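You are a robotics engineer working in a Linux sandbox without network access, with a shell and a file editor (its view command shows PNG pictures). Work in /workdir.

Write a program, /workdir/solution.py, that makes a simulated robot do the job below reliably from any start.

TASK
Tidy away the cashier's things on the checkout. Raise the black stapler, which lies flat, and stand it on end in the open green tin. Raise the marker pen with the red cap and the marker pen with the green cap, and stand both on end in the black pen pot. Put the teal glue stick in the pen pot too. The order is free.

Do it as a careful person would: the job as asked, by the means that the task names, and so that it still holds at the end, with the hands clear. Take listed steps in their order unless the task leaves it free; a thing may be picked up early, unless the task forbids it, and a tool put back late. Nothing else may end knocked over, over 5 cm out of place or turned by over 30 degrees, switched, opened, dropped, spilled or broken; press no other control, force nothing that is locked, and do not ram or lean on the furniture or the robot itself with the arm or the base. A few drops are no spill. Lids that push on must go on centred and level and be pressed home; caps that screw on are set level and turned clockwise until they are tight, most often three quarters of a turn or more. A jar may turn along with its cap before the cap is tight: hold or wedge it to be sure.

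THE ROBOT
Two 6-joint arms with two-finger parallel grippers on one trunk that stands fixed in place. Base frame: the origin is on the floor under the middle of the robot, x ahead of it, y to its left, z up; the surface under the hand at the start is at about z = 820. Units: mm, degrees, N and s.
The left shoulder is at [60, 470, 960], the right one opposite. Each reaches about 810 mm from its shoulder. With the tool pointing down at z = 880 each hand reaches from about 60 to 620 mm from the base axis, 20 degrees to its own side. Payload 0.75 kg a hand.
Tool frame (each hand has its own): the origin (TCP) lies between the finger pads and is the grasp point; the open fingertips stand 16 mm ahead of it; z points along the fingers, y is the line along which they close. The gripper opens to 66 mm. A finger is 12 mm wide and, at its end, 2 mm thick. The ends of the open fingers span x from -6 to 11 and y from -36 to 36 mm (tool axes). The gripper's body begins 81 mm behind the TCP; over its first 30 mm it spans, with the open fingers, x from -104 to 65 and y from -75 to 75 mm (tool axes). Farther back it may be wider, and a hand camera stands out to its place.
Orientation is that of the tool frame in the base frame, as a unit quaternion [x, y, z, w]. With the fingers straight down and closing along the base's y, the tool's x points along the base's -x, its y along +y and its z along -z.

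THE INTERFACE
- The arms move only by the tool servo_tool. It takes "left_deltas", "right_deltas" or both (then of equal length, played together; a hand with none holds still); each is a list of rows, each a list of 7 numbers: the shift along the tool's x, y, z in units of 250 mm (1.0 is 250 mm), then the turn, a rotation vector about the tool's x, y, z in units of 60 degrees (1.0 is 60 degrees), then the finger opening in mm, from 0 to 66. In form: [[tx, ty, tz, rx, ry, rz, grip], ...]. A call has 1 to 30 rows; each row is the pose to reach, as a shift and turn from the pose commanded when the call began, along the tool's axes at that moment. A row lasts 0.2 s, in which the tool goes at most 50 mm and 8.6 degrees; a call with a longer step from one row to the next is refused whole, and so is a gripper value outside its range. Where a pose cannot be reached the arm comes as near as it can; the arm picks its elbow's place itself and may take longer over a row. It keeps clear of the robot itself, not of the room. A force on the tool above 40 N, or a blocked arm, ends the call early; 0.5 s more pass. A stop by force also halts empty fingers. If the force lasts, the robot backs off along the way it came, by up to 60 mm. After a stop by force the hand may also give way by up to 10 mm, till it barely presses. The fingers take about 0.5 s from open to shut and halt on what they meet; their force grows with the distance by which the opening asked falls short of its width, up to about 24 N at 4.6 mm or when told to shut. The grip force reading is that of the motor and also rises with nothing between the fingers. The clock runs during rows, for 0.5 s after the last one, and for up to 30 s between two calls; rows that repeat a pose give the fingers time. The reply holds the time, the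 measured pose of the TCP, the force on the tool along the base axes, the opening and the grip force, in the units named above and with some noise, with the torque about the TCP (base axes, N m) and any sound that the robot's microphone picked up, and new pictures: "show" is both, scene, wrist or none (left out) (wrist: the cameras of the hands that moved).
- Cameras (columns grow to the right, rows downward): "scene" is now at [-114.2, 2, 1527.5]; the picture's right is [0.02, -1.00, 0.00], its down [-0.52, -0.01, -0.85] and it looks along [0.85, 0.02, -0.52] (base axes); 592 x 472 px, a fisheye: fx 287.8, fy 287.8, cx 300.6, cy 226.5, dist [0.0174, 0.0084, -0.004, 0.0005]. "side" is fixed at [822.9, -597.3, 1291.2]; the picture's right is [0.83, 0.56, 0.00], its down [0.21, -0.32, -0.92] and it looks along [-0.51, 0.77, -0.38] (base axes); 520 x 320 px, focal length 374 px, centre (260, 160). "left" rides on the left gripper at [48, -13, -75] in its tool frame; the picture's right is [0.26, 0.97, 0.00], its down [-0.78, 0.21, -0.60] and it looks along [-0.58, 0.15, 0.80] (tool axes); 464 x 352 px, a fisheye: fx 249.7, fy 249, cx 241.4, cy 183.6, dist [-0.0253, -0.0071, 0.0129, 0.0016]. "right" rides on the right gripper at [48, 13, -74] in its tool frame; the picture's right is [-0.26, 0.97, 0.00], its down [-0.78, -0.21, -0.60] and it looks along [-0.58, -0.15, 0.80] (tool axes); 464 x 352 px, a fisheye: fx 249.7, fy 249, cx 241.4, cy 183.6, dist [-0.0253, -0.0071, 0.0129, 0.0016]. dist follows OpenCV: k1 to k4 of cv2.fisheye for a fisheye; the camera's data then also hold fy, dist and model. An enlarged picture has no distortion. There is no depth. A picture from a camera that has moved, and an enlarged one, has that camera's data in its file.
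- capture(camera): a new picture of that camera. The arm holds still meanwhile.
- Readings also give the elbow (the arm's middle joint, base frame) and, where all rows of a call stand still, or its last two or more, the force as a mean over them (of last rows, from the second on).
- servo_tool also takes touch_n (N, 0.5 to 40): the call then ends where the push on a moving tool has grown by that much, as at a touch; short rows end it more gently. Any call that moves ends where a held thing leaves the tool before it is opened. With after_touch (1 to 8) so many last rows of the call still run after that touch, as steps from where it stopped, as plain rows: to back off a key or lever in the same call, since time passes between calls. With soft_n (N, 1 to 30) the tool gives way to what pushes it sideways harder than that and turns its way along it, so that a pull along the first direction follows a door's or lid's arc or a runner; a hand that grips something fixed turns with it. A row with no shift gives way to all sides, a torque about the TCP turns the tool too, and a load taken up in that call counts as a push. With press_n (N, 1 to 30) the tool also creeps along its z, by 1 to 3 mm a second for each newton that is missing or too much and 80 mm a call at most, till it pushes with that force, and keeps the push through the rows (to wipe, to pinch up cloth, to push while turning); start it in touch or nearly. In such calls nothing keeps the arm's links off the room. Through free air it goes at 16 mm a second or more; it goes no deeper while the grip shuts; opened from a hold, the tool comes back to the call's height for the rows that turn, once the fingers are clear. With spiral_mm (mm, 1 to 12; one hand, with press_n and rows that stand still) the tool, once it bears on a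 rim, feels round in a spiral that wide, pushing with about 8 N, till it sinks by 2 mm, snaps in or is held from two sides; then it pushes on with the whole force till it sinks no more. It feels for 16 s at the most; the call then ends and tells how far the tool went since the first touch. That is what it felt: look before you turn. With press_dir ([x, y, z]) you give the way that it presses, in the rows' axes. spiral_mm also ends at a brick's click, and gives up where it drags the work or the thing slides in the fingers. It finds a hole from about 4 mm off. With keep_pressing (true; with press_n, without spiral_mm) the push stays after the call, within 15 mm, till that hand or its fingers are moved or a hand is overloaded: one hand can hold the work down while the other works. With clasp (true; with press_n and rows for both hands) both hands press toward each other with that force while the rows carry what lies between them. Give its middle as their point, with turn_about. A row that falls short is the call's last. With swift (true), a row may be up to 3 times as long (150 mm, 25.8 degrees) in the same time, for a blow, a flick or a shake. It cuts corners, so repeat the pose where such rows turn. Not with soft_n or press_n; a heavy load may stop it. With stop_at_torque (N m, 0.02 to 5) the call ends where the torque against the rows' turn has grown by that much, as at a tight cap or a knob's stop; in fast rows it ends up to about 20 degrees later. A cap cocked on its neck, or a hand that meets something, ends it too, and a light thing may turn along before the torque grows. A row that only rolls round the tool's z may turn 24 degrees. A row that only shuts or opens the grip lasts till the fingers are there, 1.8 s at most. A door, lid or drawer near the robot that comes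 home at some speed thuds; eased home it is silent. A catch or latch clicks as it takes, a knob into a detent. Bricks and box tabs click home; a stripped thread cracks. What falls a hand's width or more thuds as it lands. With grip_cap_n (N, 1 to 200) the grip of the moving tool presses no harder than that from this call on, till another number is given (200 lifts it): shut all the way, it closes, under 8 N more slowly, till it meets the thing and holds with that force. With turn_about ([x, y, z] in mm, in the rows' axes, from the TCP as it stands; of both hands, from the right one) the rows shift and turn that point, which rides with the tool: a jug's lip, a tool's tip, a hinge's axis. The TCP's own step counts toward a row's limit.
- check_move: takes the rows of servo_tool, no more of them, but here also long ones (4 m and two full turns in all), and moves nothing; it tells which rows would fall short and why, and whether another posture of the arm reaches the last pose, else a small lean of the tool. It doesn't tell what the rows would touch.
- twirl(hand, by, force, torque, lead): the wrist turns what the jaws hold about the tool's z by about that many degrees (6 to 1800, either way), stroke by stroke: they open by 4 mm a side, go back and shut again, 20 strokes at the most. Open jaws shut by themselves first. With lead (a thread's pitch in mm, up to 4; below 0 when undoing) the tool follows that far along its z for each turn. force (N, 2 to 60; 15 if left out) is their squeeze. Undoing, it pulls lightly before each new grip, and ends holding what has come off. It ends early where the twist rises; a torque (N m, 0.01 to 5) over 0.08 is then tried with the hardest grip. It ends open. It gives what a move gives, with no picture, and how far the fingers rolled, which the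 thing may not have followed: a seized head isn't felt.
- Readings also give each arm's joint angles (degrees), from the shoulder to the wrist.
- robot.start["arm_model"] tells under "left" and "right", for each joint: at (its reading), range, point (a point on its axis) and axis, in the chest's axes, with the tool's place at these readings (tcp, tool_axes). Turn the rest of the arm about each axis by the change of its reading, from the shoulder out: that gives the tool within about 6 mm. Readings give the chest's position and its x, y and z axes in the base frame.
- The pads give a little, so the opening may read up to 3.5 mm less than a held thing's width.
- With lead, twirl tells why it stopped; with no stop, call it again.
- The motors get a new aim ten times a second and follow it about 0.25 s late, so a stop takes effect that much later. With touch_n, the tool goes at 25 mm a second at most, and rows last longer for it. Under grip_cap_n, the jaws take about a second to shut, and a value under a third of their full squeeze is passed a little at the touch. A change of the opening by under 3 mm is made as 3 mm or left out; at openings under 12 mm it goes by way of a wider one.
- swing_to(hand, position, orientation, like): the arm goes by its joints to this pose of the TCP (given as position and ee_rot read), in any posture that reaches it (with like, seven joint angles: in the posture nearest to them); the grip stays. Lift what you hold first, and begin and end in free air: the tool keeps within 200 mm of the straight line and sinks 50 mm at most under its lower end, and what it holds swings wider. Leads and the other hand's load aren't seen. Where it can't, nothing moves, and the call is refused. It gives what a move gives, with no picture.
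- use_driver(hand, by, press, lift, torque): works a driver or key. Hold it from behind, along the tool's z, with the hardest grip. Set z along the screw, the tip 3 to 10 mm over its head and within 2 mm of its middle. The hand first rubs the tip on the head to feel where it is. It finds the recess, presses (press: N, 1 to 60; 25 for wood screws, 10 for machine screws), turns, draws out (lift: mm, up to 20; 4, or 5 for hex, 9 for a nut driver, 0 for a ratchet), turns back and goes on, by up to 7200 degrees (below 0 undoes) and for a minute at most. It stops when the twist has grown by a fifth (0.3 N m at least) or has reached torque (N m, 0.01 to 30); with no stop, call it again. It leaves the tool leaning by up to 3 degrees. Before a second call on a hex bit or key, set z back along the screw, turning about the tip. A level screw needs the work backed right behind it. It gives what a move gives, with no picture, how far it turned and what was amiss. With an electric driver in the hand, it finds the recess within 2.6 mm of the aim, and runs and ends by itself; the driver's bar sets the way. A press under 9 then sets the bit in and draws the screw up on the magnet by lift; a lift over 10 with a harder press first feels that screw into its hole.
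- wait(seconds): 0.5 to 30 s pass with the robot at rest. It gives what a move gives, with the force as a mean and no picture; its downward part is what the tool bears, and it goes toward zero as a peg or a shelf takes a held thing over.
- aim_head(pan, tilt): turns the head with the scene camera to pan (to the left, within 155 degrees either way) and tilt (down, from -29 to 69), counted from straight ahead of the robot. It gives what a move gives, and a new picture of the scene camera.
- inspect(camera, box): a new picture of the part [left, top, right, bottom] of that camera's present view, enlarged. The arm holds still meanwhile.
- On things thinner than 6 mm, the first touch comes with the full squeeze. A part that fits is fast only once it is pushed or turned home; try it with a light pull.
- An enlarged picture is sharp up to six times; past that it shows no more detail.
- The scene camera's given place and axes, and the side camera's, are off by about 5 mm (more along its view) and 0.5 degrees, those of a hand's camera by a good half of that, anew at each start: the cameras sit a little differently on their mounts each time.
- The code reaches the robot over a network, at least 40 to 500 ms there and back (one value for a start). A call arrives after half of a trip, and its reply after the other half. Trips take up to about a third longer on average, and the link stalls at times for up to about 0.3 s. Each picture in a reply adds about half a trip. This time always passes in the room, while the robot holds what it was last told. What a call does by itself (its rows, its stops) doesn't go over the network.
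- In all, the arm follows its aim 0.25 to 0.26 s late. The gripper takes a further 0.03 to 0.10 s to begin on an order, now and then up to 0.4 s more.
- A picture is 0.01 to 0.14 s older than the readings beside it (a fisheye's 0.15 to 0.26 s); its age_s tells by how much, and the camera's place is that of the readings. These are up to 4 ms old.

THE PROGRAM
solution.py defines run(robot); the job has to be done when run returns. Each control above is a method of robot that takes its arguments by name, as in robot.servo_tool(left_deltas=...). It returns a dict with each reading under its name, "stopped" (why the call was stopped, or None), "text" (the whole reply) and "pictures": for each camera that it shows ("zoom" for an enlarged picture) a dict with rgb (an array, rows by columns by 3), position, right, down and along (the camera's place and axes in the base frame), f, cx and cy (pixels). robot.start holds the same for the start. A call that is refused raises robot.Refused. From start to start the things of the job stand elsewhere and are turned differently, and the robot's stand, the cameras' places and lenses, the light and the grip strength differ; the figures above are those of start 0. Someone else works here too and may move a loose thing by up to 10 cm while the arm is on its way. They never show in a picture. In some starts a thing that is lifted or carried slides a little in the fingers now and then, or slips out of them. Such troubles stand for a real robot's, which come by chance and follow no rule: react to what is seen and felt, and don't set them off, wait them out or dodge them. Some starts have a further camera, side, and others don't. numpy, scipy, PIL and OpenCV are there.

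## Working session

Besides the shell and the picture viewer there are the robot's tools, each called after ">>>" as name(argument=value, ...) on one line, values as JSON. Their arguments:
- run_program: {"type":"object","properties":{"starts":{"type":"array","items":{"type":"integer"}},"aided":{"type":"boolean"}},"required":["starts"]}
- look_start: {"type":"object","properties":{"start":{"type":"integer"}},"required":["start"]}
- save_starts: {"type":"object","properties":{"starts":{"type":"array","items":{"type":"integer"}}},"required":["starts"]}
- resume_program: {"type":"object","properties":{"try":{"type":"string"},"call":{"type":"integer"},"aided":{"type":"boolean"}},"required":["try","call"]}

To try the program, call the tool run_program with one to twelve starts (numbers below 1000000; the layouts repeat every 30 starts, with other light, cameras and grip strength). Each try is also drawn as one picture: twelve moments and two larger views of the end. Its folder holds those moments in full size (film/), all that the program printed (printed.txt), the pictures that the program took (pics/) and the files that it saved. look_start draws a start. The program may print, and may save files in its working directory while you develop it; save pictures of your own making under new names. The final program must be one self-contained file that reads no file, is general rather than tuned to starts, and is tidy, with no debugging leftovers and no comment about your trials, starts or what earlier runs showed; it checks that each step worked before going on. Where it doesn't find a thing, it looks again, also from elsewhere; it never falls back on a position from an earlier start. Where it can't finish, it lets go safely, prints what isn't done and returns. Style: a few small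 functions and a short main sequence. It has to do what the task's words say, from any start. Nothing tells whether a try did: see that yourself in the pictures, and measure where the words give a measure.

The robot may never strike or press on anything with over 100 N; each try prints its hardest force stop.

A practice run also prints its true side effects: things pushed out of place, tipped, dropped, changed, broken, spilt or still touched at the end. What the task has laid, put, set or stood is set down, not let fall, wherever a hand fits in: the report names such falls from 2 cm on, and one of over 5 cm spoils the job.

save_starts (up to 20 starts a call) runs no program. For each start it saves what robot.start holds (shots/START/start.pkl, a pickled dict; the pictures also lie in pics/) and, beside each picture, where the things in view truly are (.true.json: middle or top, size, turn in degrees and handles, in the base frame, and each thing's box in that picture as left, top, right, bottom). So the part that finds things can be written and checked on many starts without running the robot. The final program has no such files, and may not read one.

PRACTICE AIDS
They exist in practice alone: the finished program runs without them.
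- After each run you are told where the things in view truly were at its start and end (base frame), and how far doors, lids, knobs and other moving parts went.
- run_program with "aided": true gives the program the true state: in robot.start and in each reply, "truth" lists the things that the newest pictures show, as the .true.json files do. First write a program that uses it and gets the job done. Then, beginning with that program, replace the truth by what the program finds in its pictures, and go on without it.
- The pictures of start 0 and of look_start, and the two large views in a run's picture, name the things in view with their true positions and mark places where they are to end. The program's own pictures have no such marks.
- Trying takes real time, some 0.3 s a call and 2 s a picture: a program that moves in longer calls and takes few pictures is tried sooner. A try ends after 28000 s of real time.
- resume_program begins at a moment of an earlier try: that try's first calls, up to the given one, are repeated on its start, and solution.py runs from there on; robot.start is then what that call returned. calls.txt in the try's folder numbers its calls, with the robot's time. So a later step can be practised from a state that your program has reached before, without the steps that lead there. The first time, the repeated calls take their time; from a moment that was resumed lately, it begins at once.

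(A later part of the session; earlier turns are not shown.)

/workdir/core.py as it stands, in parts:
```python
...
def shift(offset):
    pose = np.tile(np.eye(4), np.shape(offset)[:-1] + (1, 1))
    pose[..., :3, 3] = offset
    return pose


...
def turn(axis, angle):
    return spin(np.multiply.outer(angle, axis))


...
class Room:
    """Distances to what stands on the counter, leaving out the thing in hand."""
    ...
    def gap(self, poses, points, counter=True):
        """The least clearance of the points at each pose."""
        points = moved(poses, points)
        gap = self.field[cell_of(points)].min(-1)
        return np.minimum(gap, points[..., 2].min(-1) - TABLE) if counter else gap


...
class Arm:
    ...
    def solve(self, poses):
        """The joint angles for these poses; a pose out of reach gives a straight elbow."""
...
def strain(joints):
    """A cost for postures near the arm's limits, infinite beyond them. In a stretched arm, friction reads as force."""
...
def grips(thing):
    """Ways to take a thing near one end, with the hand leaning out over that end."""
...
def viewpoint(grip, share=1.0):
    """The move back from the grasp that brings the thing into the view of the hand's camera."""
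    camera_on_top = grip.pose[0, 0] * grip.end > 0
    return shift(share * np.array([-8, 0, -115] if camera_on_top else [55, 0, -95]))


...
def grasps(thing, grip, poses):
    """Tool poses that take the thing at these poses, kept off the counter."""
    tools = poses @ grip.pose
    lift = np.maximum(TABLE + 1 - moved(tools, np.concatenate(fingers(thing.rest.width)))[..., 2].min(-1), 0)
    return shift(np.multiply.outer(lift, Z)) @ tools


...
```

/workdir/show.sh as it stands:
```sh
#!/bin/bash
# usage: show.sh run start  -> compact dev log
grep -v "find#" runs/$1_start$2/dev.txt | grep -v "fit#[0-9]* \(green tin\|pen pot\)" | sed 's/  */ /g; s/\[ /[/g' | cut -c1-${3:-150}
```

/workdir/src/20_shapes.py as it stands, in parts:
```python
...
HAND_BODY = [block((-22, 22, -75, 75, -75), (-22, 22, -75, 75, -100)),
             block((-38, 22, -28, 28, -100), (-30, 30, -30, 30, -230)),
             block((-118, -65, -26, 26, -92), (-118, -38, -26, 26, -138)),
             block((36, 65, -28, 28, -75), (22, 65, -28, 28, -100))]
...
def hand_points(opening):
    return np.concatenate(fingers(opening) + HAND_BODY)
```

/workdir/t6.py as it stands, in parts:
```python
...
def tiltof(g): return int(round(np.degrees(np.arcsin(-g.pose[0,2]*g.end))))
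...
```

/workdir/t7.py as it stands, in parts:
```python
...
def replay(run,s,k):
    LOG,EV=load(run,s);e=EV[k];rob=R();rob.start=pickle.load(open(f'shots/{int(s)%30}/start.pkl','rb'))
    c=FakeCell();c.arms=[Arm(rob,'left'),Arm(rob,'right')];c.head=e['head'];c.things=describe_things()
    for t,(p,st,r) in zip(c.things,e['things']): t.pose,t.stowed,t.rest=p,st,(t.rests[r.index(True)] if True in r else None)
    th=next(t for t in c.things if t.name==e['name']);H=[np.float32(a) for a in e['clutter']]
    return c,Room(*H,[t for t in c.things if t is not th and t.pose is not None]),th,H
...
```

>>> run_program(starts=[1,2,6,7,8,10,11,12,19,22], aided=true)

```text
start 1: the program ran to its end; ended at 335 s after 218 calls; force stops 0; side effects: none; picture: runs/017_start1/film.png
truly, at the start (base frame, mm): stapler middle [455.0, -13.0, 836.0], turned -65.0 degrees; marker pen middle [328.0, 211.0, 829.0], turned -67.0 degrees; pot of pens top [325.0, -79.0, 824.0], turned 95.0 degrees; marker pen middle [515.0, -270.0, 829.0], turned 39.0 degrees; glue stick middle [414.0, -401.0, 868.0], turned 144.0 degrees; pen pot middle [325.0, -79.0, 869.0], turned 95.0 degrees; stapler arm middle [456.0, -14.0, 861.0], turned to -0.0 degrees (shut 0.0, open 9.0); coffee tin middle [632.0, -48.0, 875.0], turned 170.0 degrees; pepper sauce bottle middle [606.0, -384.0, 902.0], turned -94.0 degrees
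truly, at the end (base frame, mm): stapler middle [649.0, -52.0, 925.0], turned -71.0 degrees; marker pen middle [345.0, -89.0, 892.0], turned -93.0 degrees; pot of pens top [329.0, -76.0, 824.0], turned 95.0 degrees; marker pen middle [314.0, -83.0, 891.0], turned 148.0 degrees; glue stick middle [329.0, -55.0, 872.0], turned -163.0 degrees; tea box middle [567.0, -502.0, 860.0], turned -82.0 degrees; food tin middle [537.0, -630.0, 875.0], turned -74.0 degrees; pepper sauce bottle middle [606.0, -384.0, 902.0], turned -94.0 degrees
truly, parts that move: stapler arm turns from 0 (shut) to 9 (open) degrees: -0 at the start, -0 to -0 on the way, -0 at the end; checkout second drawer slides from 0 (shut) to 640 (open) mm: 0 at the start, 0 to 0 on the way, 0 at the end; checkout first door turns from 0 (shut) to 100 (open) degrees: 0 at the start, 0 to 0 on the way, 0 at the end

start 2: the program ran to its end; ended at 345 s after 238 calls; force stops 0; side effects: none; picture: runs/017_start2/film.png
truly, at the start (base frame, mm): stapler middle [396.0, 14.0, 836.0], turned 166.0 degrees; grounds tin top [703.0, -170.0, 824.0], turned -148.0 degrees; marker pen middle [312.0, 169.0, 829.0], turned 124.0 degrees; pot of pens top [435.0, -174.0, 824.0], turned -55.0 degrees; marker pen middle [562.0, -170.0, 829.0], turned -70.0 degrees; glue stick middle [591.0, -434.0, 868.0], turned 28.0 degrees; snowman figure middle [601.0, 446.0, 987.0], turned 6.0 degrees; pen pot middle [435.0, -174.0, 869.0], turned -55.0 degrees; shoe polish jar middle [576.0, 325.0, 857.0], turned 6.0 degrees; stapler arm middle [394.0, 14.0, 861.0], turned to -0.0 degrees (shut 0.0, open 9.0); pepper sauce bottle middle [686.0, -433.0, 902.0], turned -84.0 degrees
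truly, at the end (base frame, mm): stapler middle [720.0, -164.0, 925.0], turned -34.0 degrees; grounds tin top [703.0, -170.0, 824.0], turned -148.0 degrees; marker pen middle [457.0, -178.0, 892.0], turned 102.0 degrees; pot of pens top [439.0, -174.0, 824.0], turned -52.0 degrees; marker pen middle [422.0, -170.0, 890.0], turned 119.0 degrees; glue stick middle [438.0, -156.0, 872.0], turned 109.0 degrees; snowman figure middle [601.0, 446.0, 987.0], turned 6.0 degrees; pen pot middle [439.0, -174.0, 869.0], turned -52.0 degrees; shoe polish jar middle [576.0, 325.0, 857.0], turned 6.0 degrees
truly, parts that move: stapler arm turns from 0 (shut) to 9 (open) degrees: -0 at the start, -0 to -0 on the way, -0 at the end; checkout first door turns from 0 (shut) to 100 (open) degrees: 0 at the start, 0 to 0 on the way, 0 at the end; checkout second drawer slides from 0 (shut) to 640 (open) mm: 0 at the start, 0 to 0 on the way, 0 at the end
Setback: the glue stick is not to be made out in the hand.

start 6: the program ran to its end; ended at 284 s after 198 calls; force stops 0; side effects: none; picture: runs/017_start6/film.png
truly, at the start (base frame, mm): stapler middle [363.0, 77.0, 836.0], turned -119.0 degrees; marker pen middle [381.0, 209.0, 829.0], turned -156.0 degrees; pot of pens top [336.0, -70.0, 824.0], turned -176.0 degrees; marker pen middle [454.0, -219.0, 829.0], turned 72.0 degrees; glue stick middle [387.0, -334.0, 868.0], turned -175.0 degrees; stapler arm middle [363.0, 76.0, 861.0], turned to -0.0 degrees (shut 0.0, open 9.0); pen pot middle [336.0, -70.0, 869.0], turned -176.0 degrees; coffee tin middle [621.0, 18.0, 875.0], turned -144.0 degrees; pepper sauce bottle middle [582.0, -324.0, 902.0], turned -88.0 degrees
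truly, at the end (base frame, mm): stapler middle [644.0, 10.0, 926.0], turned 166.0 degrees; marker pen middle [308.0, -71.0, 893.0], turned -71.0 degrees; pot of pens top [336.0, -70.0, 824.0], turned -178.0 degrees; marker pen middle [344.0, -88.0, 891.0], turned 121.0 degrees; glue stick middle [338.0, -49.0, 872.0], turned -172.0 degrees; snowman figure middle [568.0, 559.0, 987.0], turned 2.0 degrees; shoe polish jar middle [534.0, 440.0, 857.0], turned 2.0 degrees; food tin middle [539.0, -576.0, 875.0], turned -68.0 degrees; tea box middle [556.0, -445.0, 860.0], turned -76.0 degrees; pepper sauce bottle middle [582.0, -324.0, 902.0], turned -88.0 degrees; food tin middle [562.0, -675.0, 875.0], turned -88.0 degrees
truly, parts that move: stapler arm turns from 0 (shut) to 9 (open) degrees: -0 at the start, -0 to -0 on the way, -0 at the end; checkout second drawer slides from 0 (shut) to 640 (open) mm: 0 at the start, 0 to 0 on the way, 0 at the end; checkout first door turns from 0 (shut) to 100 (open) degrees: 0 at the start, 0 to 0 on the way, 0 at the end

start 7: the program ran to its end; ended at 380 s after 290 calls; force stops 0; side effects: none; picture: runs/017_start7/film.png
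truly, at the start (base frame, mm): stapler middle [529.0, 84.0, 836.0], turned 29.0 degrees; marker pen middle [390.0, 362.0, 829.0], turned -171.0 degrees; pot of pens top [451.0, -72.0, 824.0], turned -170.0 degrees; marker pen middle [649.0, -70.0, 829.0], turned 21.0 degrees; glue stick middle [548.0, -245.0, 868.0], turned 14.0 degrees; pen pot middle [451.0, -72.0, 869.0], turned -170.0 degrees; stapler arm middle [531.0, 85.0, 861.0], turned to -0.0 degrees (shut 0.0, open 9.0); coffee tin middle [678.0, 100.0, 875.0], turned 3.0 degrees
truly, at the end (base frame, mm): stapler middle [685.0, 84.0, 927.0], turned 112.0 degrees; marker pen middle [439.0, -58.0, 891.0], turned -127.0 degrees; pot of pens top [452.0, -73.0, 824.0], turned -172.0 degrees; marker pen middle [450.0, -92.0, 891.0], turned 125.0 degrees; glue stick middle [470.0, -62.0, 872.0], turned 36.0 degrees; snowman figure middle [643.0, 640.0, 987.0], turned 3.0 degrees; shoe polish jar middle [611.0, 520.0, 857.0], turned 3.0 degrees
truly, parts that move: stapler arm turns from 0 (shut) to 9 (open) degrees: -0 at the start, -0 to 2.1 on the way, -0 at the end; checkout second drawer slides from 0 (shut) to 640 (open) mm: 0 at the start, 0 to 0 on the way, 0 at the end; checkout first door turns from 0 (shut) to 100 (open) degrees: 0 at the start, 0 to 0 on the way, 0 at the end
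Setback: the left hand cannot reach.
Setback: the left hand cannot reach.
Setback: the left hand cannot reach.
Setback: the left hand cannot reach.
Setback: the stapler cannot go in as it is held.
Setback: the stapler cannot go in as it is held.

start 8: the program ran to its end; ended at 261 s after 166 calls; force stops 0; side effects: none; picture: runs/017_start8/film.png
truly, at the start (base frame, mm): stapler middle [380.0, 66.0, 836.0], turned -3.0 degrees; grounds tin top [555.0, -4.0, 824.0], turned -4.0 degrees; marker pen middle [323.0, 329.0, 829.0], turned -118.0 degrees; pot of pens top [338.0, -139.0, 824.0], turned 175.0 degrees; marker pen middle [634.0, -151.0, 829.0], turned 117.0 degrees; glue stick middle [497.0, -286.0, 868.0], turned -74.0 degrees; pen pot middle [338.0, -139.0, 869.0], turned 175.0 degrees; stapler arm middle [382.0, 66.0, 861.0], turned to -0.0 degrees (shut 0.0, open 9.0); coffee tin middle [555.0, -4.0, 875.0], turned -4.0 degrees; pepper sauce bottle middle [641.0, -289.0, 902.0], turned -89.0 degrees
truly, at the end (base frame, mm): stapler middle [556.0, -24.0, 926.0], turned 103.0 degrees; grounds tin top [555.0, -5.0, 824.0], turned -4.0 degrees; marker pen middle [346.0, -135.0, 892.0], turned -117.0 degrees; pot of pens top [334.0, -143.0, 824.0], turned 175.0 degrees; marker pen middle [634.0, -151.0, 829.0], turned 117.0 degrees; glue stick middle [315.0, -136.0, 872.0], turned 45.0 degrees; snowman figure middle [632.0, 594.0, 987.0], turned 1.0 degrees; food tin middle [597.0, -540.0, 875.0], turned -69.0 degrees; shoe polish jar middle [597.0, 475.0, 857.0], turned 1.0 degrees; pen pot middle [334.0, -143.0, 869.0], turned 175.0 degrees; tea box middle [613.0, -410.0, 860.0], turned -77.0 degrees
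truly, parts that move: stapler arm turns from 0 (shut) to 9 (open) degrees: -0 at the start, -0 to -0 on the way, -0 at the end; checkout first door turns from 0 (shut) to 100 (open) degrees: 0 at the start, 0 to 0 on the way, 0 at the end; checkout second drawer slides from 0 (shut) to 640 (open) mm: 0 at the start, 0 to 0 on the way, 0 at the end
Not done: the red marker is not in the pen pot.

start 10: the program ran to its end; ended at 383 s after 297 calls; force stops 0; side effects: none; picture: runs/017_start10/film.png
truly, at the start (base frame, mm): stapler middle [419.0, 53.0, 836.0], turned -155.0 degrees; grounds tin top [641.0, -94.0, 824.0], turned -132.0 degrees; marker pen middle [334.0, 353.0, 829.0], turned -97.0 degrees; pot of pens top [452.0, -60.0, 824.0], turned 149.0 degrees; marker pen middle [475.0, -166.0, 829.0], turned -152.0 degrees; glue stick middle [418.0, -290.0, 868.0], turned 142.0 degrees; stapler arm middle [418.0, 53.0, 861.0], turned to -0.0 degrees (shut 0.0, open 9.0); pen pot middle [452.0, -60.0, 869.0], turned 149.0 degrees; pepper sauce bottle middle [610.0, -336.0, 902.0], turned -88.0 degrees; coffee tin middle [641.0, -94.0, 875.0], turned -132.0 degrees
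truly, at the end (base frame, mm): stapler middle [646.0, -82.0, 925.0], turned 179.0 degrees; grounds tin top [641.0, -94.0, 824.0], turned -132.0 degrees; marker pen middle [461.0, -72.0, 892.0], turned -118.0 degrees; pot of pens top [450.0, -60.0, 824.0], turned 151.0 degrees; marker pen middle [432.0, -67.0, 891.0], turned 59.0 degrees; glue stick middle [454.0, -38.0, 872.0], turned 147.0 degrees; snowman figure middle [591.0, 547.0, 987.0], turned 2.0 degrees; shoe polish jar middle [557.0, 428.0, 857.0], turned 2.0 degrees; food tin middle [569.0, -587.0, 875.0], turned -68.0 degrees; tea box middle [584.0, -457.0, 860.0], turned -76.0 degrees; pepper sauce bottle middle [610.0, -336.0, 902.0], turned -88.0 degrees
truly, parts that move: stapler arm turns from 0 (shut) to 9 (open) degrees: -0 at the start, -0 to 0.2 on the way, -0 at the end; checkout second drawer slides from 0 (shut) to 640 (open) mm: 0 at the start, 0 to 0 on the way, 0 at the end; checkout first door turns from 0 (shut) to 100 (open) degrees: 0 at the start, 0 to 0 on the way, 0 at the end
Setback: the stapler cannot go in as it is held.
Setback: the stapler cannot go in as it is held.
Setback: the stapler cannot go in as it is held.
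Setback: stopped in row 1 (right hand): the held thing left the tool.
Setback: the green marker cannot go in as it is held.

start 11: the program ran to its end; ended at 367 s after 219 calls; force stops 0; side effects: none; picture: runs/017_start11/film.png
truly, at the start (base frame, mm): stapler middle [433.0, 173.0, 836.0], turned 153.0 degrees; marker pen middle [503.0, 319.0, 829.0], turned -81.0 degrees; pot of pens top [284.0, -114.0, 824.0], turned 102.0 degrees; marker pen middle [505.0, -170.0, 829.0], turned 22.0 degrees; glue stick middle [511.0, -247.0, 868.0], turned 0.0 degrees; pen pot middle [284.0, -114.0, 869.0], turned 102.0 degrees; stapler arm middle [432.0, 173.0, 861.0], turned to -0.0 degrees (shut 0.0, open 9.0); coffee tin middle [480.0, 8.0, 875.0], turned 120.0 degrees; pepper sauce bottle middle [590.0, -334.0, 902.0], turned -93.0 degrees
truly, at the end (base frame, mm): stapler middle [485.0, -7.0, 925.0], turned -38.0 degrees; grounds tin top [480.0, 8.0, 824.0], turned 120.0 degrees; marker pen middle [288.0, -131.0, 891.0], turned -136.0 degrees; pot of pens top [277.0, -118.0, 824.0], turned 103.0 degrees; marker pen middle [259.0, -122.0, 891.0], turned 140.0 degrees; glue stick middle [278.0, -95.0, 872.0], turned 132.0 degrees; food tin middle [526.0, -581.0, 875.0], turned -73.0 degrees; tea box middle [553.0, -452.0, 860.0], turned -81.0 degrees; snowman figure middle [652.0, 547.0, 987.0], turned -3.0 degrees; pepper sauce bottle middle [590.0, -334.0, 902.0], turned -93.0 degrees; food tin middle [540.0, -682.0, 875.0], turned -93.0 degrees; shoe polish jar middle [607.0, 431.0, 857.0], turned -3.0 degrees; pen pot middle [277.0, -118.0, 869.0], turned 103.0 degrees
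truly, parts that move: stapler arm turns from 0 (shut) to 9 (open) degrees: -0 at the start, -0 to -0 on the way, -0 at the end; checkout first door turns from 0 (shut) to 100 (open) degrees: 0 at the start, 0 to 0 on the way, 0 at the end; checkout second drawer slides from 0 (shut) to 640 (open) mm: 0 at the start, 0 to 0 on the way, 0 at the end

start 12: the program ran to its end; ended at 430 s after 248 calls; force stops 0; side effects: none; picture: runs/017_start12/film.png
truly, at the start (base frame, mm): stapler middle [359.0, 62.0, 836.0], turned 24.0 degrees; marker pen middle [414.0, 280.0, 829.0], turned 109.0 degrees; pot of pens top [329.0, -69.0, 824.0], turned 31.0 degrees; marker pen middle [449.0, -145.0, 829.0], turned 63.0 degrees; glue stick middle [380.0, -377.0, 868.0], turned 154.0 degrees; stapler arm middle [360.0, 62.0, 861.0], turned to -0.0 degrees (shut 0.0, open 9.0); pen pot middle [329.0, -69.0, 869.0], turned 31.0 degrees
truly, at the end (base frame, mm): stapler middle [669.0, -68.0, 927.0], turned 169.0 degrees; marker pen middle [346.0, -74.0, 892.0], turned -43.0 degrees; pot of pens top [330.0, -72.0, 824.0], turned 31.0 degrees; marker pen middle [312.0, -76.0, 891.0], turned 136.0 degrees; glue stick middle [331.0, -49.0, 872.0], turned 180.0 degrees; food tin middle [518.0, -618.0, 875.0], turned -75.0 degrees; tea box middle [550.0, -490.0, 860.0], turned -83.0 degrees; pepper sauce bottle middle [590.0, -373.0, 902.0], turned -95.0 degrees; food tin middle [529.0, -719.0, 875.0], turned -95.0 degrees; snowman figure middle [681.0, 505.0, 987.0], turned -5.0 degrees
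truly, parts that move: stapler arm turns from 0 (shut) to 9 (open) degrees: -0 at the start, -0 to 0.2 on the way, -0 at the end; checkout first door turns from 0 (shut) to 100 (open) degrees: 0 at the start, 0 to 0 on the way, 0 at the end; checkout second drawer slides from 0 (shut) to 640 (open) mm: 0 at the start, 0 to 0 on the way, 0 at the end

start 19: the program ran to its end; ended at 522 s after 330 calls; force stops 0; side effects: none; picture: runs/017_start19/film.png
truly, at the start (base frame, mm): stapler middle [421.0, 69.0, 836.0], turned 161.0 degrees; marker pen middle [405.0, 251.0, 829.0], turned 43.0 degrees; pot of pens top [438.0, -126.0, 824.0], turned 173.0 degrees; marker pen middle [486.0, -274.0, 829.0], turned 107.0 degrees; glue stick middle [567.0, -273.0, 868.0], turned -87.0 degrees; stapler arm middle [420.0, 69.0, 861.0], turned to -0.0 degrees (shut 0.0, open 9.0); pen pot middle [438.0, -126.0, 869.0], turned 173.0 degrees; coffee tin middle [628.0, -122.0, 875.0], turned 177.0 degrees
truly, at the end (base frame, mm): stapler middle [624.0, -105.0, 925.0], turned 157.0 degrees; marker pen middle [454.0, -149.0, 893.0], turned 100.0 degrees; pot of pens top [439.0, -125.0, 824.0], turned 174.0 degrees; marker pen middle [424.0, -120.0, 891.0], turned 85.0 degrees; glue stick middle [449.0, -104.0, 872.0], turned -21.0 degrees; snowman figure middle [601.0, 501.0, 987.0], turned 4.0 degrees; shoe polish jar middle [571.0, 381.0, 857.0], turned 4.0 degrees
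truly, parts that move: stapler arm turns from 0 (shut) to 9 (open) degrees: -0 at the start, -0 to -0 on the way, -0 at the end; checkout first door turns from 0 (shut) to 100 (open) degrees: 0 at the start, 0 to 0 on the way, 0 at the end; checkout second drawer slides from 0 (shut) to 640 (open) mm: 0 at the start, 0 to 0 on the way, 0 at the end
Setback: stopped in row 7 (left hand): the held thing left the tool.

start 22: the program ran to its end; ended at 287 s after 223 calls; force stops 0; side effects: none; picture: runs/017_start22/film.png
truly, at the start (base frame, mm): stapler middle [411.0, 58.0, 836.0], turned 106.0 degrees; marker pen middle [574.0, 293.0, 829.0], turned 97.0 degrees; pot of pens top [447.0, -84.0, 824.0], turned 95.0 degrees; marker pen middle [631.0, -247.0, 829.0], turned 116.0 degrees; glue stick middle [467.0, -342.0, 868.0], turned 169.0 degrees; stapler arm middle [411.0, 60.0, 861.0], turned to -0.0 degrees (shut 0.0, open 9.0); pen pot middle [447.0, -84.0, 869.0], turned 95.0 degrees; coffee tin middle [609.0, -70.0, 875.0], turned 154.0 degrees
truly, at the end (base frame, mm): stapler middle [614.0, -88.0, 926.0], turned 92.0 degrees; marker pen middle [456.0, -95.0, 892.0], turned -143.0 degrees; pot of pens top [444.0, -84.0, 824.0], turned 96.0 degrees; marker pen middle [428.0, -82.0, 891.0], turned 174.0 degrees; glue stick middle [447.0, -61.0, 872.0], turned 168.0 degrees
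truly, parts that move: stapler arm turns from 0 (shut) to 9 (open) degrees: -0 at the start, -0 to -0 on the way, -0 at the end; checkout first door turns from 0 (shut) to 100 (open) degrees: 0 at the start, 0 to 0 on the way, 0 at the end; checkout second drawer slides from 0 (shut) to 640 (open) mm: 0 at the start, 0 to 0 on the way, 0 at the end
```

View /workdir/runs/017_start19/film.png

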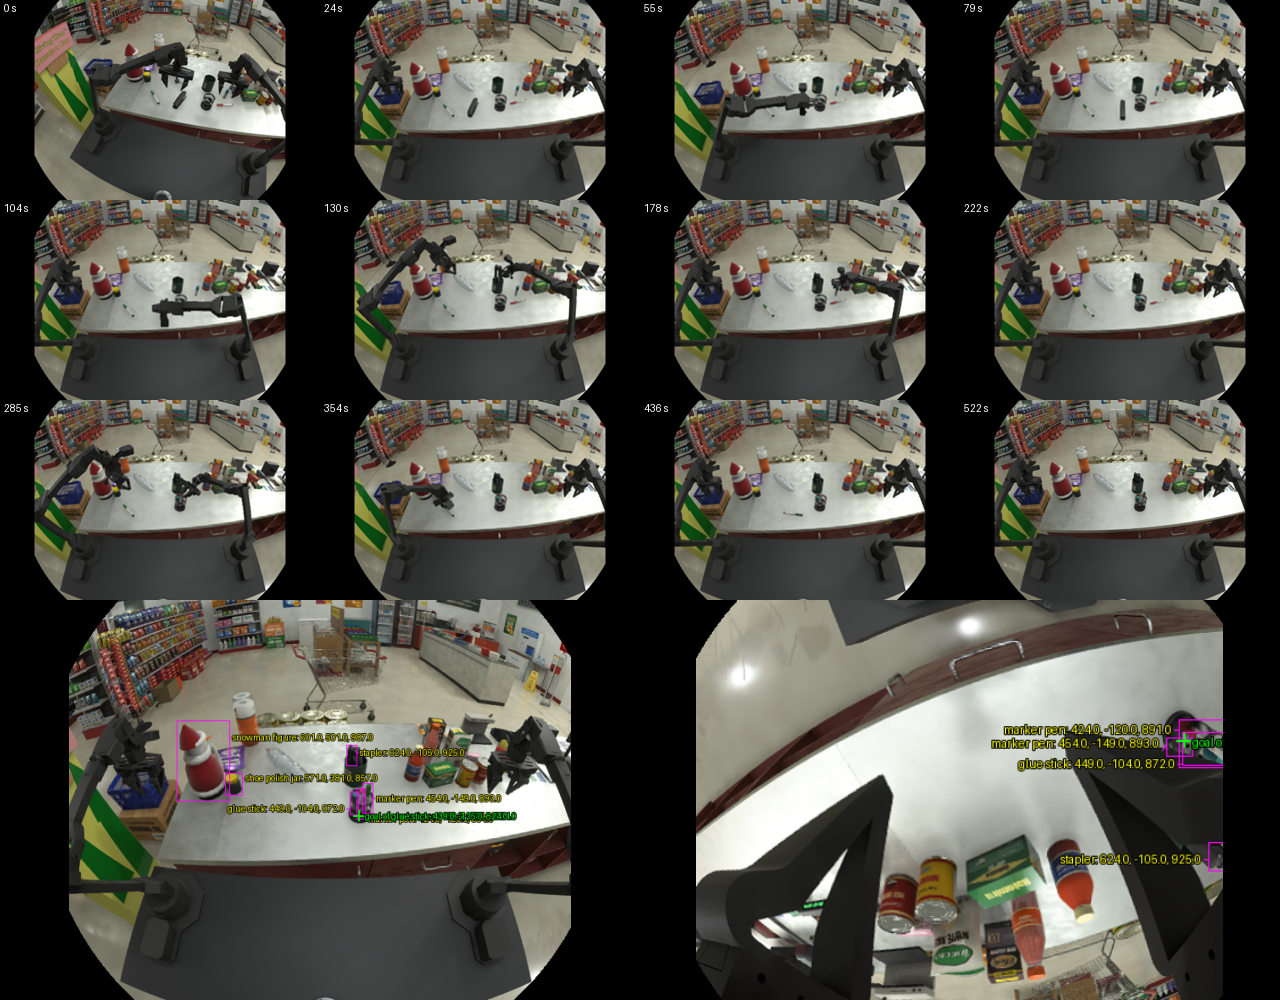

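```bash
cd /workdir; cp -r src src_v2; ./show.sh 017 7 150 | grep -v "settle . n 1 .*w \(60\|59\|54\|48\)" | head -44
```

```text
 5.1 c16 PLAN#6 stapler left cost 26.8 e-1 s20 t14 A [0. 312. -1.] 2.9s
 26.0 c19 fit#7 stapler d [-10.3 5.5 -6.7] rot [1. 1.4 -2.3] sup [0.83] err [3.7 6.8 7.4] tilt 0 yaw 29.0
 28.2 c21 fit#8 stapler d [0.8 1.3 1.1] rot [0.1 -0.3 -0.2] sup [0.76] err [4.6 8.1 8.5] tilt 0 yaw 29.0
 36.0 c28 grip l 0 w 30.0 f 32.6
 45.9 c34 fit#11 stapler d [1.9 7.7 7.9] rot [4.9 1.8 -4.5] sup [0.51, 0.45] err [6.2 14. 5. ] tilt 84 yaw 134.0
 45.9 c34 fit#12 stapler d [0.7 7.2 7.8] rot [3.9 2.8 -5.4] sup [0.39, 0.29] err [5. 13.5 4.9] tilt 84 yaw 134.0
 49.8 c36 settle l n 2 goal [685.5 103.8 1053.4] err [-0.3 1.2 0.4] rot 0.3 e2 -2.99 F [18.4, -8.1, -9.4] w 29.4
 49.8 c38 fit#15 stapler d [-2.8 -2.2 -0.7] rot [-0.1 1.7 -4.8] sup [0.58, 0.55] err [3. 12.8 4.7] tilt 89 yaw -161.0
 49.8 c38 fit#16 stapler d [-4.7 -2.5 -1.4] rot [-0.3 0.7 -4. ] sup [0.41, 0.28] err [1.2 12.4 3.9] tilt 89 yaw -161.0
 56.2 c42 settle l n 4 goal [685.7 105.3 1030.1] err [-0.6 -1.8 1.2] rot 0.3 e2 -3.16 F [1.4, -0.5, -9.4] w 29.4
 56.2 c44 fit#19 stapler d [-0.2 -0.8 -4.2] rot [-0.4 1.9 -5.4] sup [0.64, 0.57] err [3. 11.7 3. ] tilt 90 yaw -168.0
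 56.2 c44 fit#20 stapler d [0.6 -0.4 -16.8] rot [0.3 -0.6 -5.2] sup [0.34, 0.28] err [3.8 12.1 -9.6] tilt 90 yaw -168.0
 60.5 c46 settle l n 2 goal [684.7 106. 1034.2] err [-1.1 -0.5 -0.7] rot 1.1 e2 -3.01 F [0.2, 1.3, -12.0] w 29.4
 60.5 c48 fit#23 stapler d [0.1 -1.9 -2.6] rot [-0.2 -0.7 -1.8] sup [0.69, 0.6] err [3.8 11.8 1.7] tilt 90 yaw -137.0
 60.5 c48 fit#24 stapler d [0.7 -1.8 -0.7] rot [0.1 -0.2 -6.8] sup [0.61, 0.25] err [4.3 12. 3.5] tilt 90 yaw -137.0
 64.7 c51 settle l n 3 goal [684.7 107.8 1036.8] err [-0.8 -1.1 2.2] rot 0.3 e2 -2.89 F [-0.2, 0.9, -11.4] w 29.4
 69.8 c54 settle l n 3 goal [684.7 107.8 1008.8] err [-0.8 -0.6 -5. ] rot 0.4 e2 -3.07 F [-0.3, -1.1, -11.2] w 29.4
 69.8 c54 SETBACK the left hand cannot reach
 69.8 c54 SETBACK the left hand cannot reach
 69.8 c54 SETBACK the left hand cannot reach
 69.8 c54 SETBACK the left hand cannot reach
 69.8 c56 fit#27 stapler d [1.7 -0.5 0.5] rot [0.7 -1.3 -2.2] sup [0.6, 0.5] err [4.7 11.5 2.4] tilt 89 yaw 160.0
 69.8 c56 fit#28 stapler d [2.6 0.1 2.7] rot [2. -5.7 -2.6] sup [0.5, 0.28] err [5.6 12. 4.6] tilt 89 yaw 160.0
 69.8 c56 SETBACK the stapler cannot go in as it is held
 69.8 c58 fit#31 stapler d [-0. 0.2 0.6] rot [-0.1 0.5 -0.7] sup [0.63, 0.51] err [4.7 11.7 3. ] tilt 89 yaw 160.0
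 69.8 c58 fit#32 stapler d [-0.8 -0.3 1.1] rot [-0. -0.8 1.5] sup [0.53, 0.32] err [3.9 11.2 3.5] tilt 89 yaw 160.0
 69.8 c58 SETBACK the stapler cannot go in as it is held
 81.5 c61 settle l n 1 goal [383.1 278.6 866.9] err [0. 0.4 0.4] rot 0.7 e2 0.01 F [1.0, 0.7, 8.5] w 29.9
 82.3 c62 settle l n 1 goal [383.1 278.6 861.9] err [0.5 -1. -0.4] rot 0.3 e2 -0.14 F [2.5, 0.7, 7.3] w 29.8
 83.2 c63 settle l n 1 goal [383.1 278.6 858.9] err [-0.1 -1.5 0.3] rot 0.4 e2 -0.11 F [2.7, -1.9, 7.8] w 29.8
 84.0 c64 settle l n 1 goal [383.1 278.6 855.9] err [-1.1 -1. -1. ] rot 0.3 e2 -0.08 F [-5.1, -2.7, 5.9] w 29.9
 84.8 c65 settle l n 1 goal [383.1 278.6 852.9] err [-1. -0. 0.7] rot 0.4 e2 0.12 F [-2.3, -1.9, 9.1] w 29.8
 85.7 c66 settle l n 1 goal [383.1 278.6 849.9] err [0.1 -0.3 3.1] rot 0.2 e2 0.55 F [-4.0, -1.0, 13.9] w 29.9
 86.5 c67 settle l n 1 goal [383.1 278.6 846.9] err [2.5 -1.5 2.7] rot 0.8 e2 0.78 BEAR F [-5.0, 0.0, 16.3] w 29.8
 88.7 c69 grip l 60 w 57.9 f 0.1
 100.7 c81 PLAN#39 stapler left cost 14.7 e-1 s29 t14 A [0. 312. -1.] 0.6s
 109.5 c83 fit#40 stapler d [-12.5 3.3 -3.4] rot [2.8 1.9 -3.2] sup [0.94] err [-0.4 5.9 10.6] tilt 0 yaw -22.0
 111.5 c85 fit#41 stapler d [1.7 -2.9 -0.4] rot [-0.7 0.2 -0.4] sup [0.88] err [1.3 3. 10.2] tilt 0 yaw -22.0
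 118.8 c92 grip l 0 w 29.6 f 33.3
 128.5 c98 fit#44 stapler d [13.6 9.5 3.3] rot [-1.5 1.1 -1.6] sup [0.8, 0.7] err [11.8 12.9 0.1] tilt 90 yaw -148.0
 128.5 c98 fit#45 stapler d [13.7 9.5 5.1] rot [-2.4 2.6 -5. ] sup [0.37, 0.37] err [11.9 13. 1.9] tilt 90 yaw -148.0
 132.1 c100 settle l n 2 goal [673.6 100.5 1066.1] err [0.1 0.2 -0.3] rot 0.1 e2 -3.24 F [26.6, -9.8, -6.4] w 28.9
 132.1 c102 fit#48 stapler d [-2.9 -0.6 1.3] rot [-0.5 1.3 -3. ] sup [0.63, 0.77] err [8.5 11.5 1.1] tilt 90 yaw -162.0
 132.1 c102 fit#49 stapler d [-3.3 -1.2 -13.6] rot [0.9 -0.1 -3.4] sup [0.19, 0.35] err [8. 11. -13.8] tilt 90 yaw -162.0
```

```bash
cd /workdir; ./show.sh 017 10 140 | grep -B3 "SETBACK\|PLAN" | grep -v "inside#\|^--" | head -40;  ./show.sh 017 2 140 | grep -B4 -A2 SETBACK; grep "NOPLAN" runs/017_start8/dev.txt; python3 t7.py 017 8 $(grep NOPLAN runs/017_start8/dev.txt | tail -1 | sed 's/.*#\([0-9]*\).*/\1/') | head -1
```

```text
 5.0 c19 PLAN#9 stapler right cost 11.1 e+1 s20 t35 A [0. 48. -1.] 0.9s
 34.3 c31 grip r 0 w 31.3 f 26.4
 44.9 c37 fit#14 stapler d [-13.4 5.9 2.2] rot [1.2 -6.1 -11.5] sup [0.8, 0.58] err [-24.1 -0.1 -1.6] tilt 92 yaw -161.0
 44.9 c37 fit#15 stapler d [-8.4 4.1 -0.3] rot [1.1 -2.5 1.4] sup [0.37, 0.41] err [-19.1 -1.9 -4.1] tilt 92 yaw -161.0
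 44.9 c37 SETBACK the stapler cannot go in as it is held
 44.9 c39 fit#18 stapler d [5.6 -0.5 -2.9] rot [0.5 1.6 0.3] sup [0.78, 0.57] err [-18.5 -0.6 -4.5] tilt 92 yaw -161.0
 44.9 c39 fit#19 stapler d [5. -0.9 -3.1] rot [-0.5 1.9 1. ] sup [0.52, 0.41] err [-19. -1. -4.7] tilt 92 yaw -161.0
 44.9 c39 SETBACK the stapler cannot go in as it is held
 44.9 c41 fit#22 stapler d [-1.8 0.2 0.4] rot [-0.4 -0.9 -0.3] sup [0.8, 0.53] err [-20.3 -0.4 -4.1] tilt 92 yaw -162.0
 44.9 c41 fit#23 stapler d [-1. -0.6 -0.4] rot [-0.4 1. 1.3] sup [0.54, 0.39] err [-19.5 -1.2 -4.8] tilt 92 yaw -162.0
 44.9 c41 SETBACK the stapler cannot go in as it is held
 62.0 c48 settle r n 1 goal [332.7 -307.9 852.3] err [1.1 -0.3 2.3] rot 0.4 e2 0.23 F [-1.6, -3.3, 13.7] w 31.1
 62.7 c49 settle r n 1 goal [332.7 -307.9 849.3] err [1.3 -0.5 5.1] rot 0.8 e2 0.92 BEAR F [-4.0, -2.3, 22.2] w 31.1
 65.7 c51 grip r 60 w 60.1 f 0.0
 79.6 c64 PLAN#30 stapler right cost 6.4 e+1 s20 t35 A [0. 48. -1.] 0.9s
 138.3 c105 grip r 46 w 46.2 f 0.2
 141.5 c106 settle r n 1 goal [621. -117.9 1057.8] err [1. 0.8 -0.8] rot 0.2 e2 -2.69 F [-0.1, 1.8, -8.9] w 46.2
 154.9 c118 PLAN#52 glue stick right cost 5.3 e+1 s36 t56 A [90. 72. -1.] 2.9s
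 198.8 c146 settle r n 1 goal [447. -81.1 1026.2] err [1.3 0.1 0.8] rot 0.2 e2 -2.24 F [-0.3, 1.5, -7.7] w 36.5
 211.8 c159 PLAN#68 red marker right cost 1.5 e+1 s47 t21 A [195. 96. -1.] 2.3s
 232.7 c173 settle r n 1 goal [433.5 -202.9 829.9] err [0.7 1.1 6.1] rot 0.4 e2 1.19 BEAR F [-11.6, -7.5, 14.6] w 31.3
 234.8 c175 grip r 0 w 19.1 f 25.9
 237.8 c177 STOP stopped in row 1 (right hand): the held thing left the tool; the commanded pose is now the measured one
 237.8 c177 SETBACK stopped in row 1 (right hand): the held thing left the tool
 244.4 c187 PLAN#77 red marker right cost 2.1 e+1 s47 t21 A [195. 96. -1.] 2.4s
 311.1 c241 PLAN#99 green marker left cost 5.3 e+1 s47 t14 A [330. 276. -1.] 1.7s
 330.9 c254 settle l n 1 goal [330.7 313. 837.7] err [-3.3 0.3 0.7] rot 0.6 e2 0.50 BEAR F [-10.9, 2.8, 21.1] w 34.6
 333.1 c256 grip l 0 w 19.3 f 26.2
 341.9 c262 fit#104 green marker d [-8.4 10.4 9.7] rot [0.2 0.7 15.8] sup [0.72, 0.84] err [-9.4 7.8 2. ] tilt 87 yaw -23.0
 341.9 c262 SETBACK the green marker cannot go in as it is held
 137.3 c96 settle r n 1 goal [433.1 -168. 1001.6] err [-0. -0.2 -0.6] rot 0.2 e2 0.03 F [2.7, -0.3, 6.7] w 23.4
 137.3 c98 fit#46 glue stick d [-3.8 1.6 2.2] rot [-0.4 -3. 1.9] sup [0.57, 0.49] err [-3.9 -4.6 3.9] tilt 5 yaw 115.0
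 139.6 c99 settle r n 1 goal [438. -170.4 999.2] err [-0.5 -0.5 -1.6] rot 0.2 e2 0.15 F [-17.7, -7.4, -5.4] w 23.4
 139.6 c101 fit#49 glue stick d [2.6 -0.3 -4.2] rot [-0.9 -0.3 -0.4] sup [0.42, 0.27] err [-2.1 -4.4 -1.4] tilt 5 yaw 113.0
 139.6 c101 SETBACK the glue stick is not to be made out in the hand
 139.6 c103 fit#52 glue stick d [1.5 0.4 0.6] rot [-0.3 0.7 -1.6] sup [0.57, 0.6] err [-3.3 -3.7 3.4] tilt 5 yaw 113.0
 143.1 c104 settle r n 1 goal [436.4 -170.3 998.6] err [0.3 0.3 -0.4] rot 0.2 e2 0.03 F [-16.9, -6.8, -4.7] w 23.4
 173.3 c117 NOPLAN#52 red marker
 254.7 c166 NOPLAN#69 red marker
[('gre', [548.0, -5.0, 875.0]), ('pen', [332.0, -143.0, 869.0]), ('sta', [548.0, -14.0, 926.0]), ('glu', [314.0, -136.0, 872.0]), ('red', [629.0, -150.0, 829.0]), ('gre', [345.0, -134.0, 892.0])]
```

View /workdir/view/a.png

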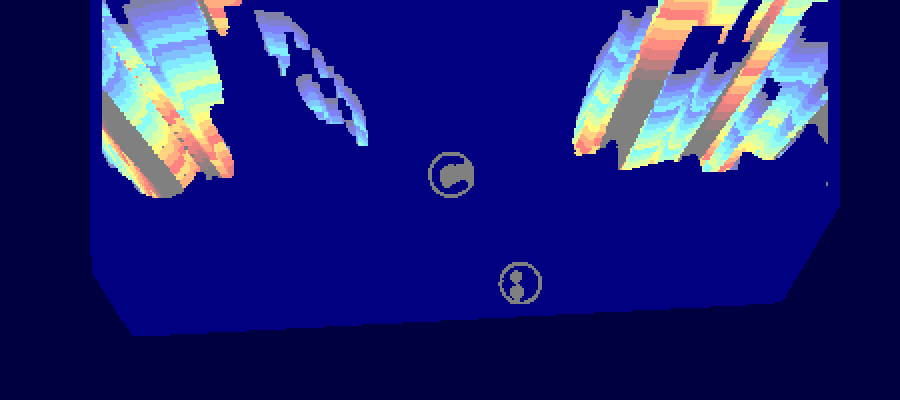

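```bash
cd /workdir; python3 - <<'E'
from t7 import *
c,room,th,H=replay('017',8,69);arm=c.arms[1]
for label in ('stapler in tin','tin empty'):
  print(label);res=[]
  for g in grips(th):
    P=th.pose@turn(X,np.arange(-48,-20,4));tools=grasps(th,g,P);stages = np.stack([tools, shift(40 * Z) @ tools, tools @ viewpoint(g, 0.5), tools @ viewpoint(g)])
    j=arm.solve(stages);st=strain(j).max(0);gp=room.gap(stages,hand_points(48),False);gb=room.gap(stages,np.concatenate(HAND_BODY)).min(0)
    for i in range(len(P)):
        if np.isfinite(st[i]): res.append((float(gp[:,i].min()),'s%d t%d %s roll %d strain %.0f gaps %s body %.0f'%(g.pose[0,3],tiltof(g),'A' if g.pose[0,0]*g.end>0 else 'B',48-4*i,st[i],gp[:,i],gb[i])))
  print('\n'.join(r[1] for r in sorted(res)[::-1][:5]))
  room=Room(*H,[t for t in c.things if t is not th and t.name!='stapler'])
E
```

```text
stapler in tin
s20 t21 A roll 48 strain 4 gaps [14.  14.  23.6 22. ] body 8
s20 t21 A roll 44 strain 0 gaps [14.  14.  19.6 33.8] body 14
s47 t7 A roll 48 strain 3 gaps [10.  10.  30.8 32.1] body 10
s47 t7 A roll 44 strain 2 gaps [10.  10.  23.6 39.9] body 10
s20 t21 A roll 40 strain 0 gaps [10.  10.8 14.  41.2] body 10
tin empty
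s20 t21 A roll 48 strain 4 gaps [14.  14.8 24.7 22. ] body 8
s20 t21 A roll 44 strain 0 gaps [14.  14.8 22.5 33.8] body 14
s47 t7 A roll 48 strain 3 gaps [10.  14.8 30.8 32.1] body 10
s47 t7 A roll 44 strain 2 gaps [10.  12.4 23.6 39.9] body 10
s20 t21 A roll 40 strain 0 gaps [10.  12.4 18.6 43.6] body 10
```

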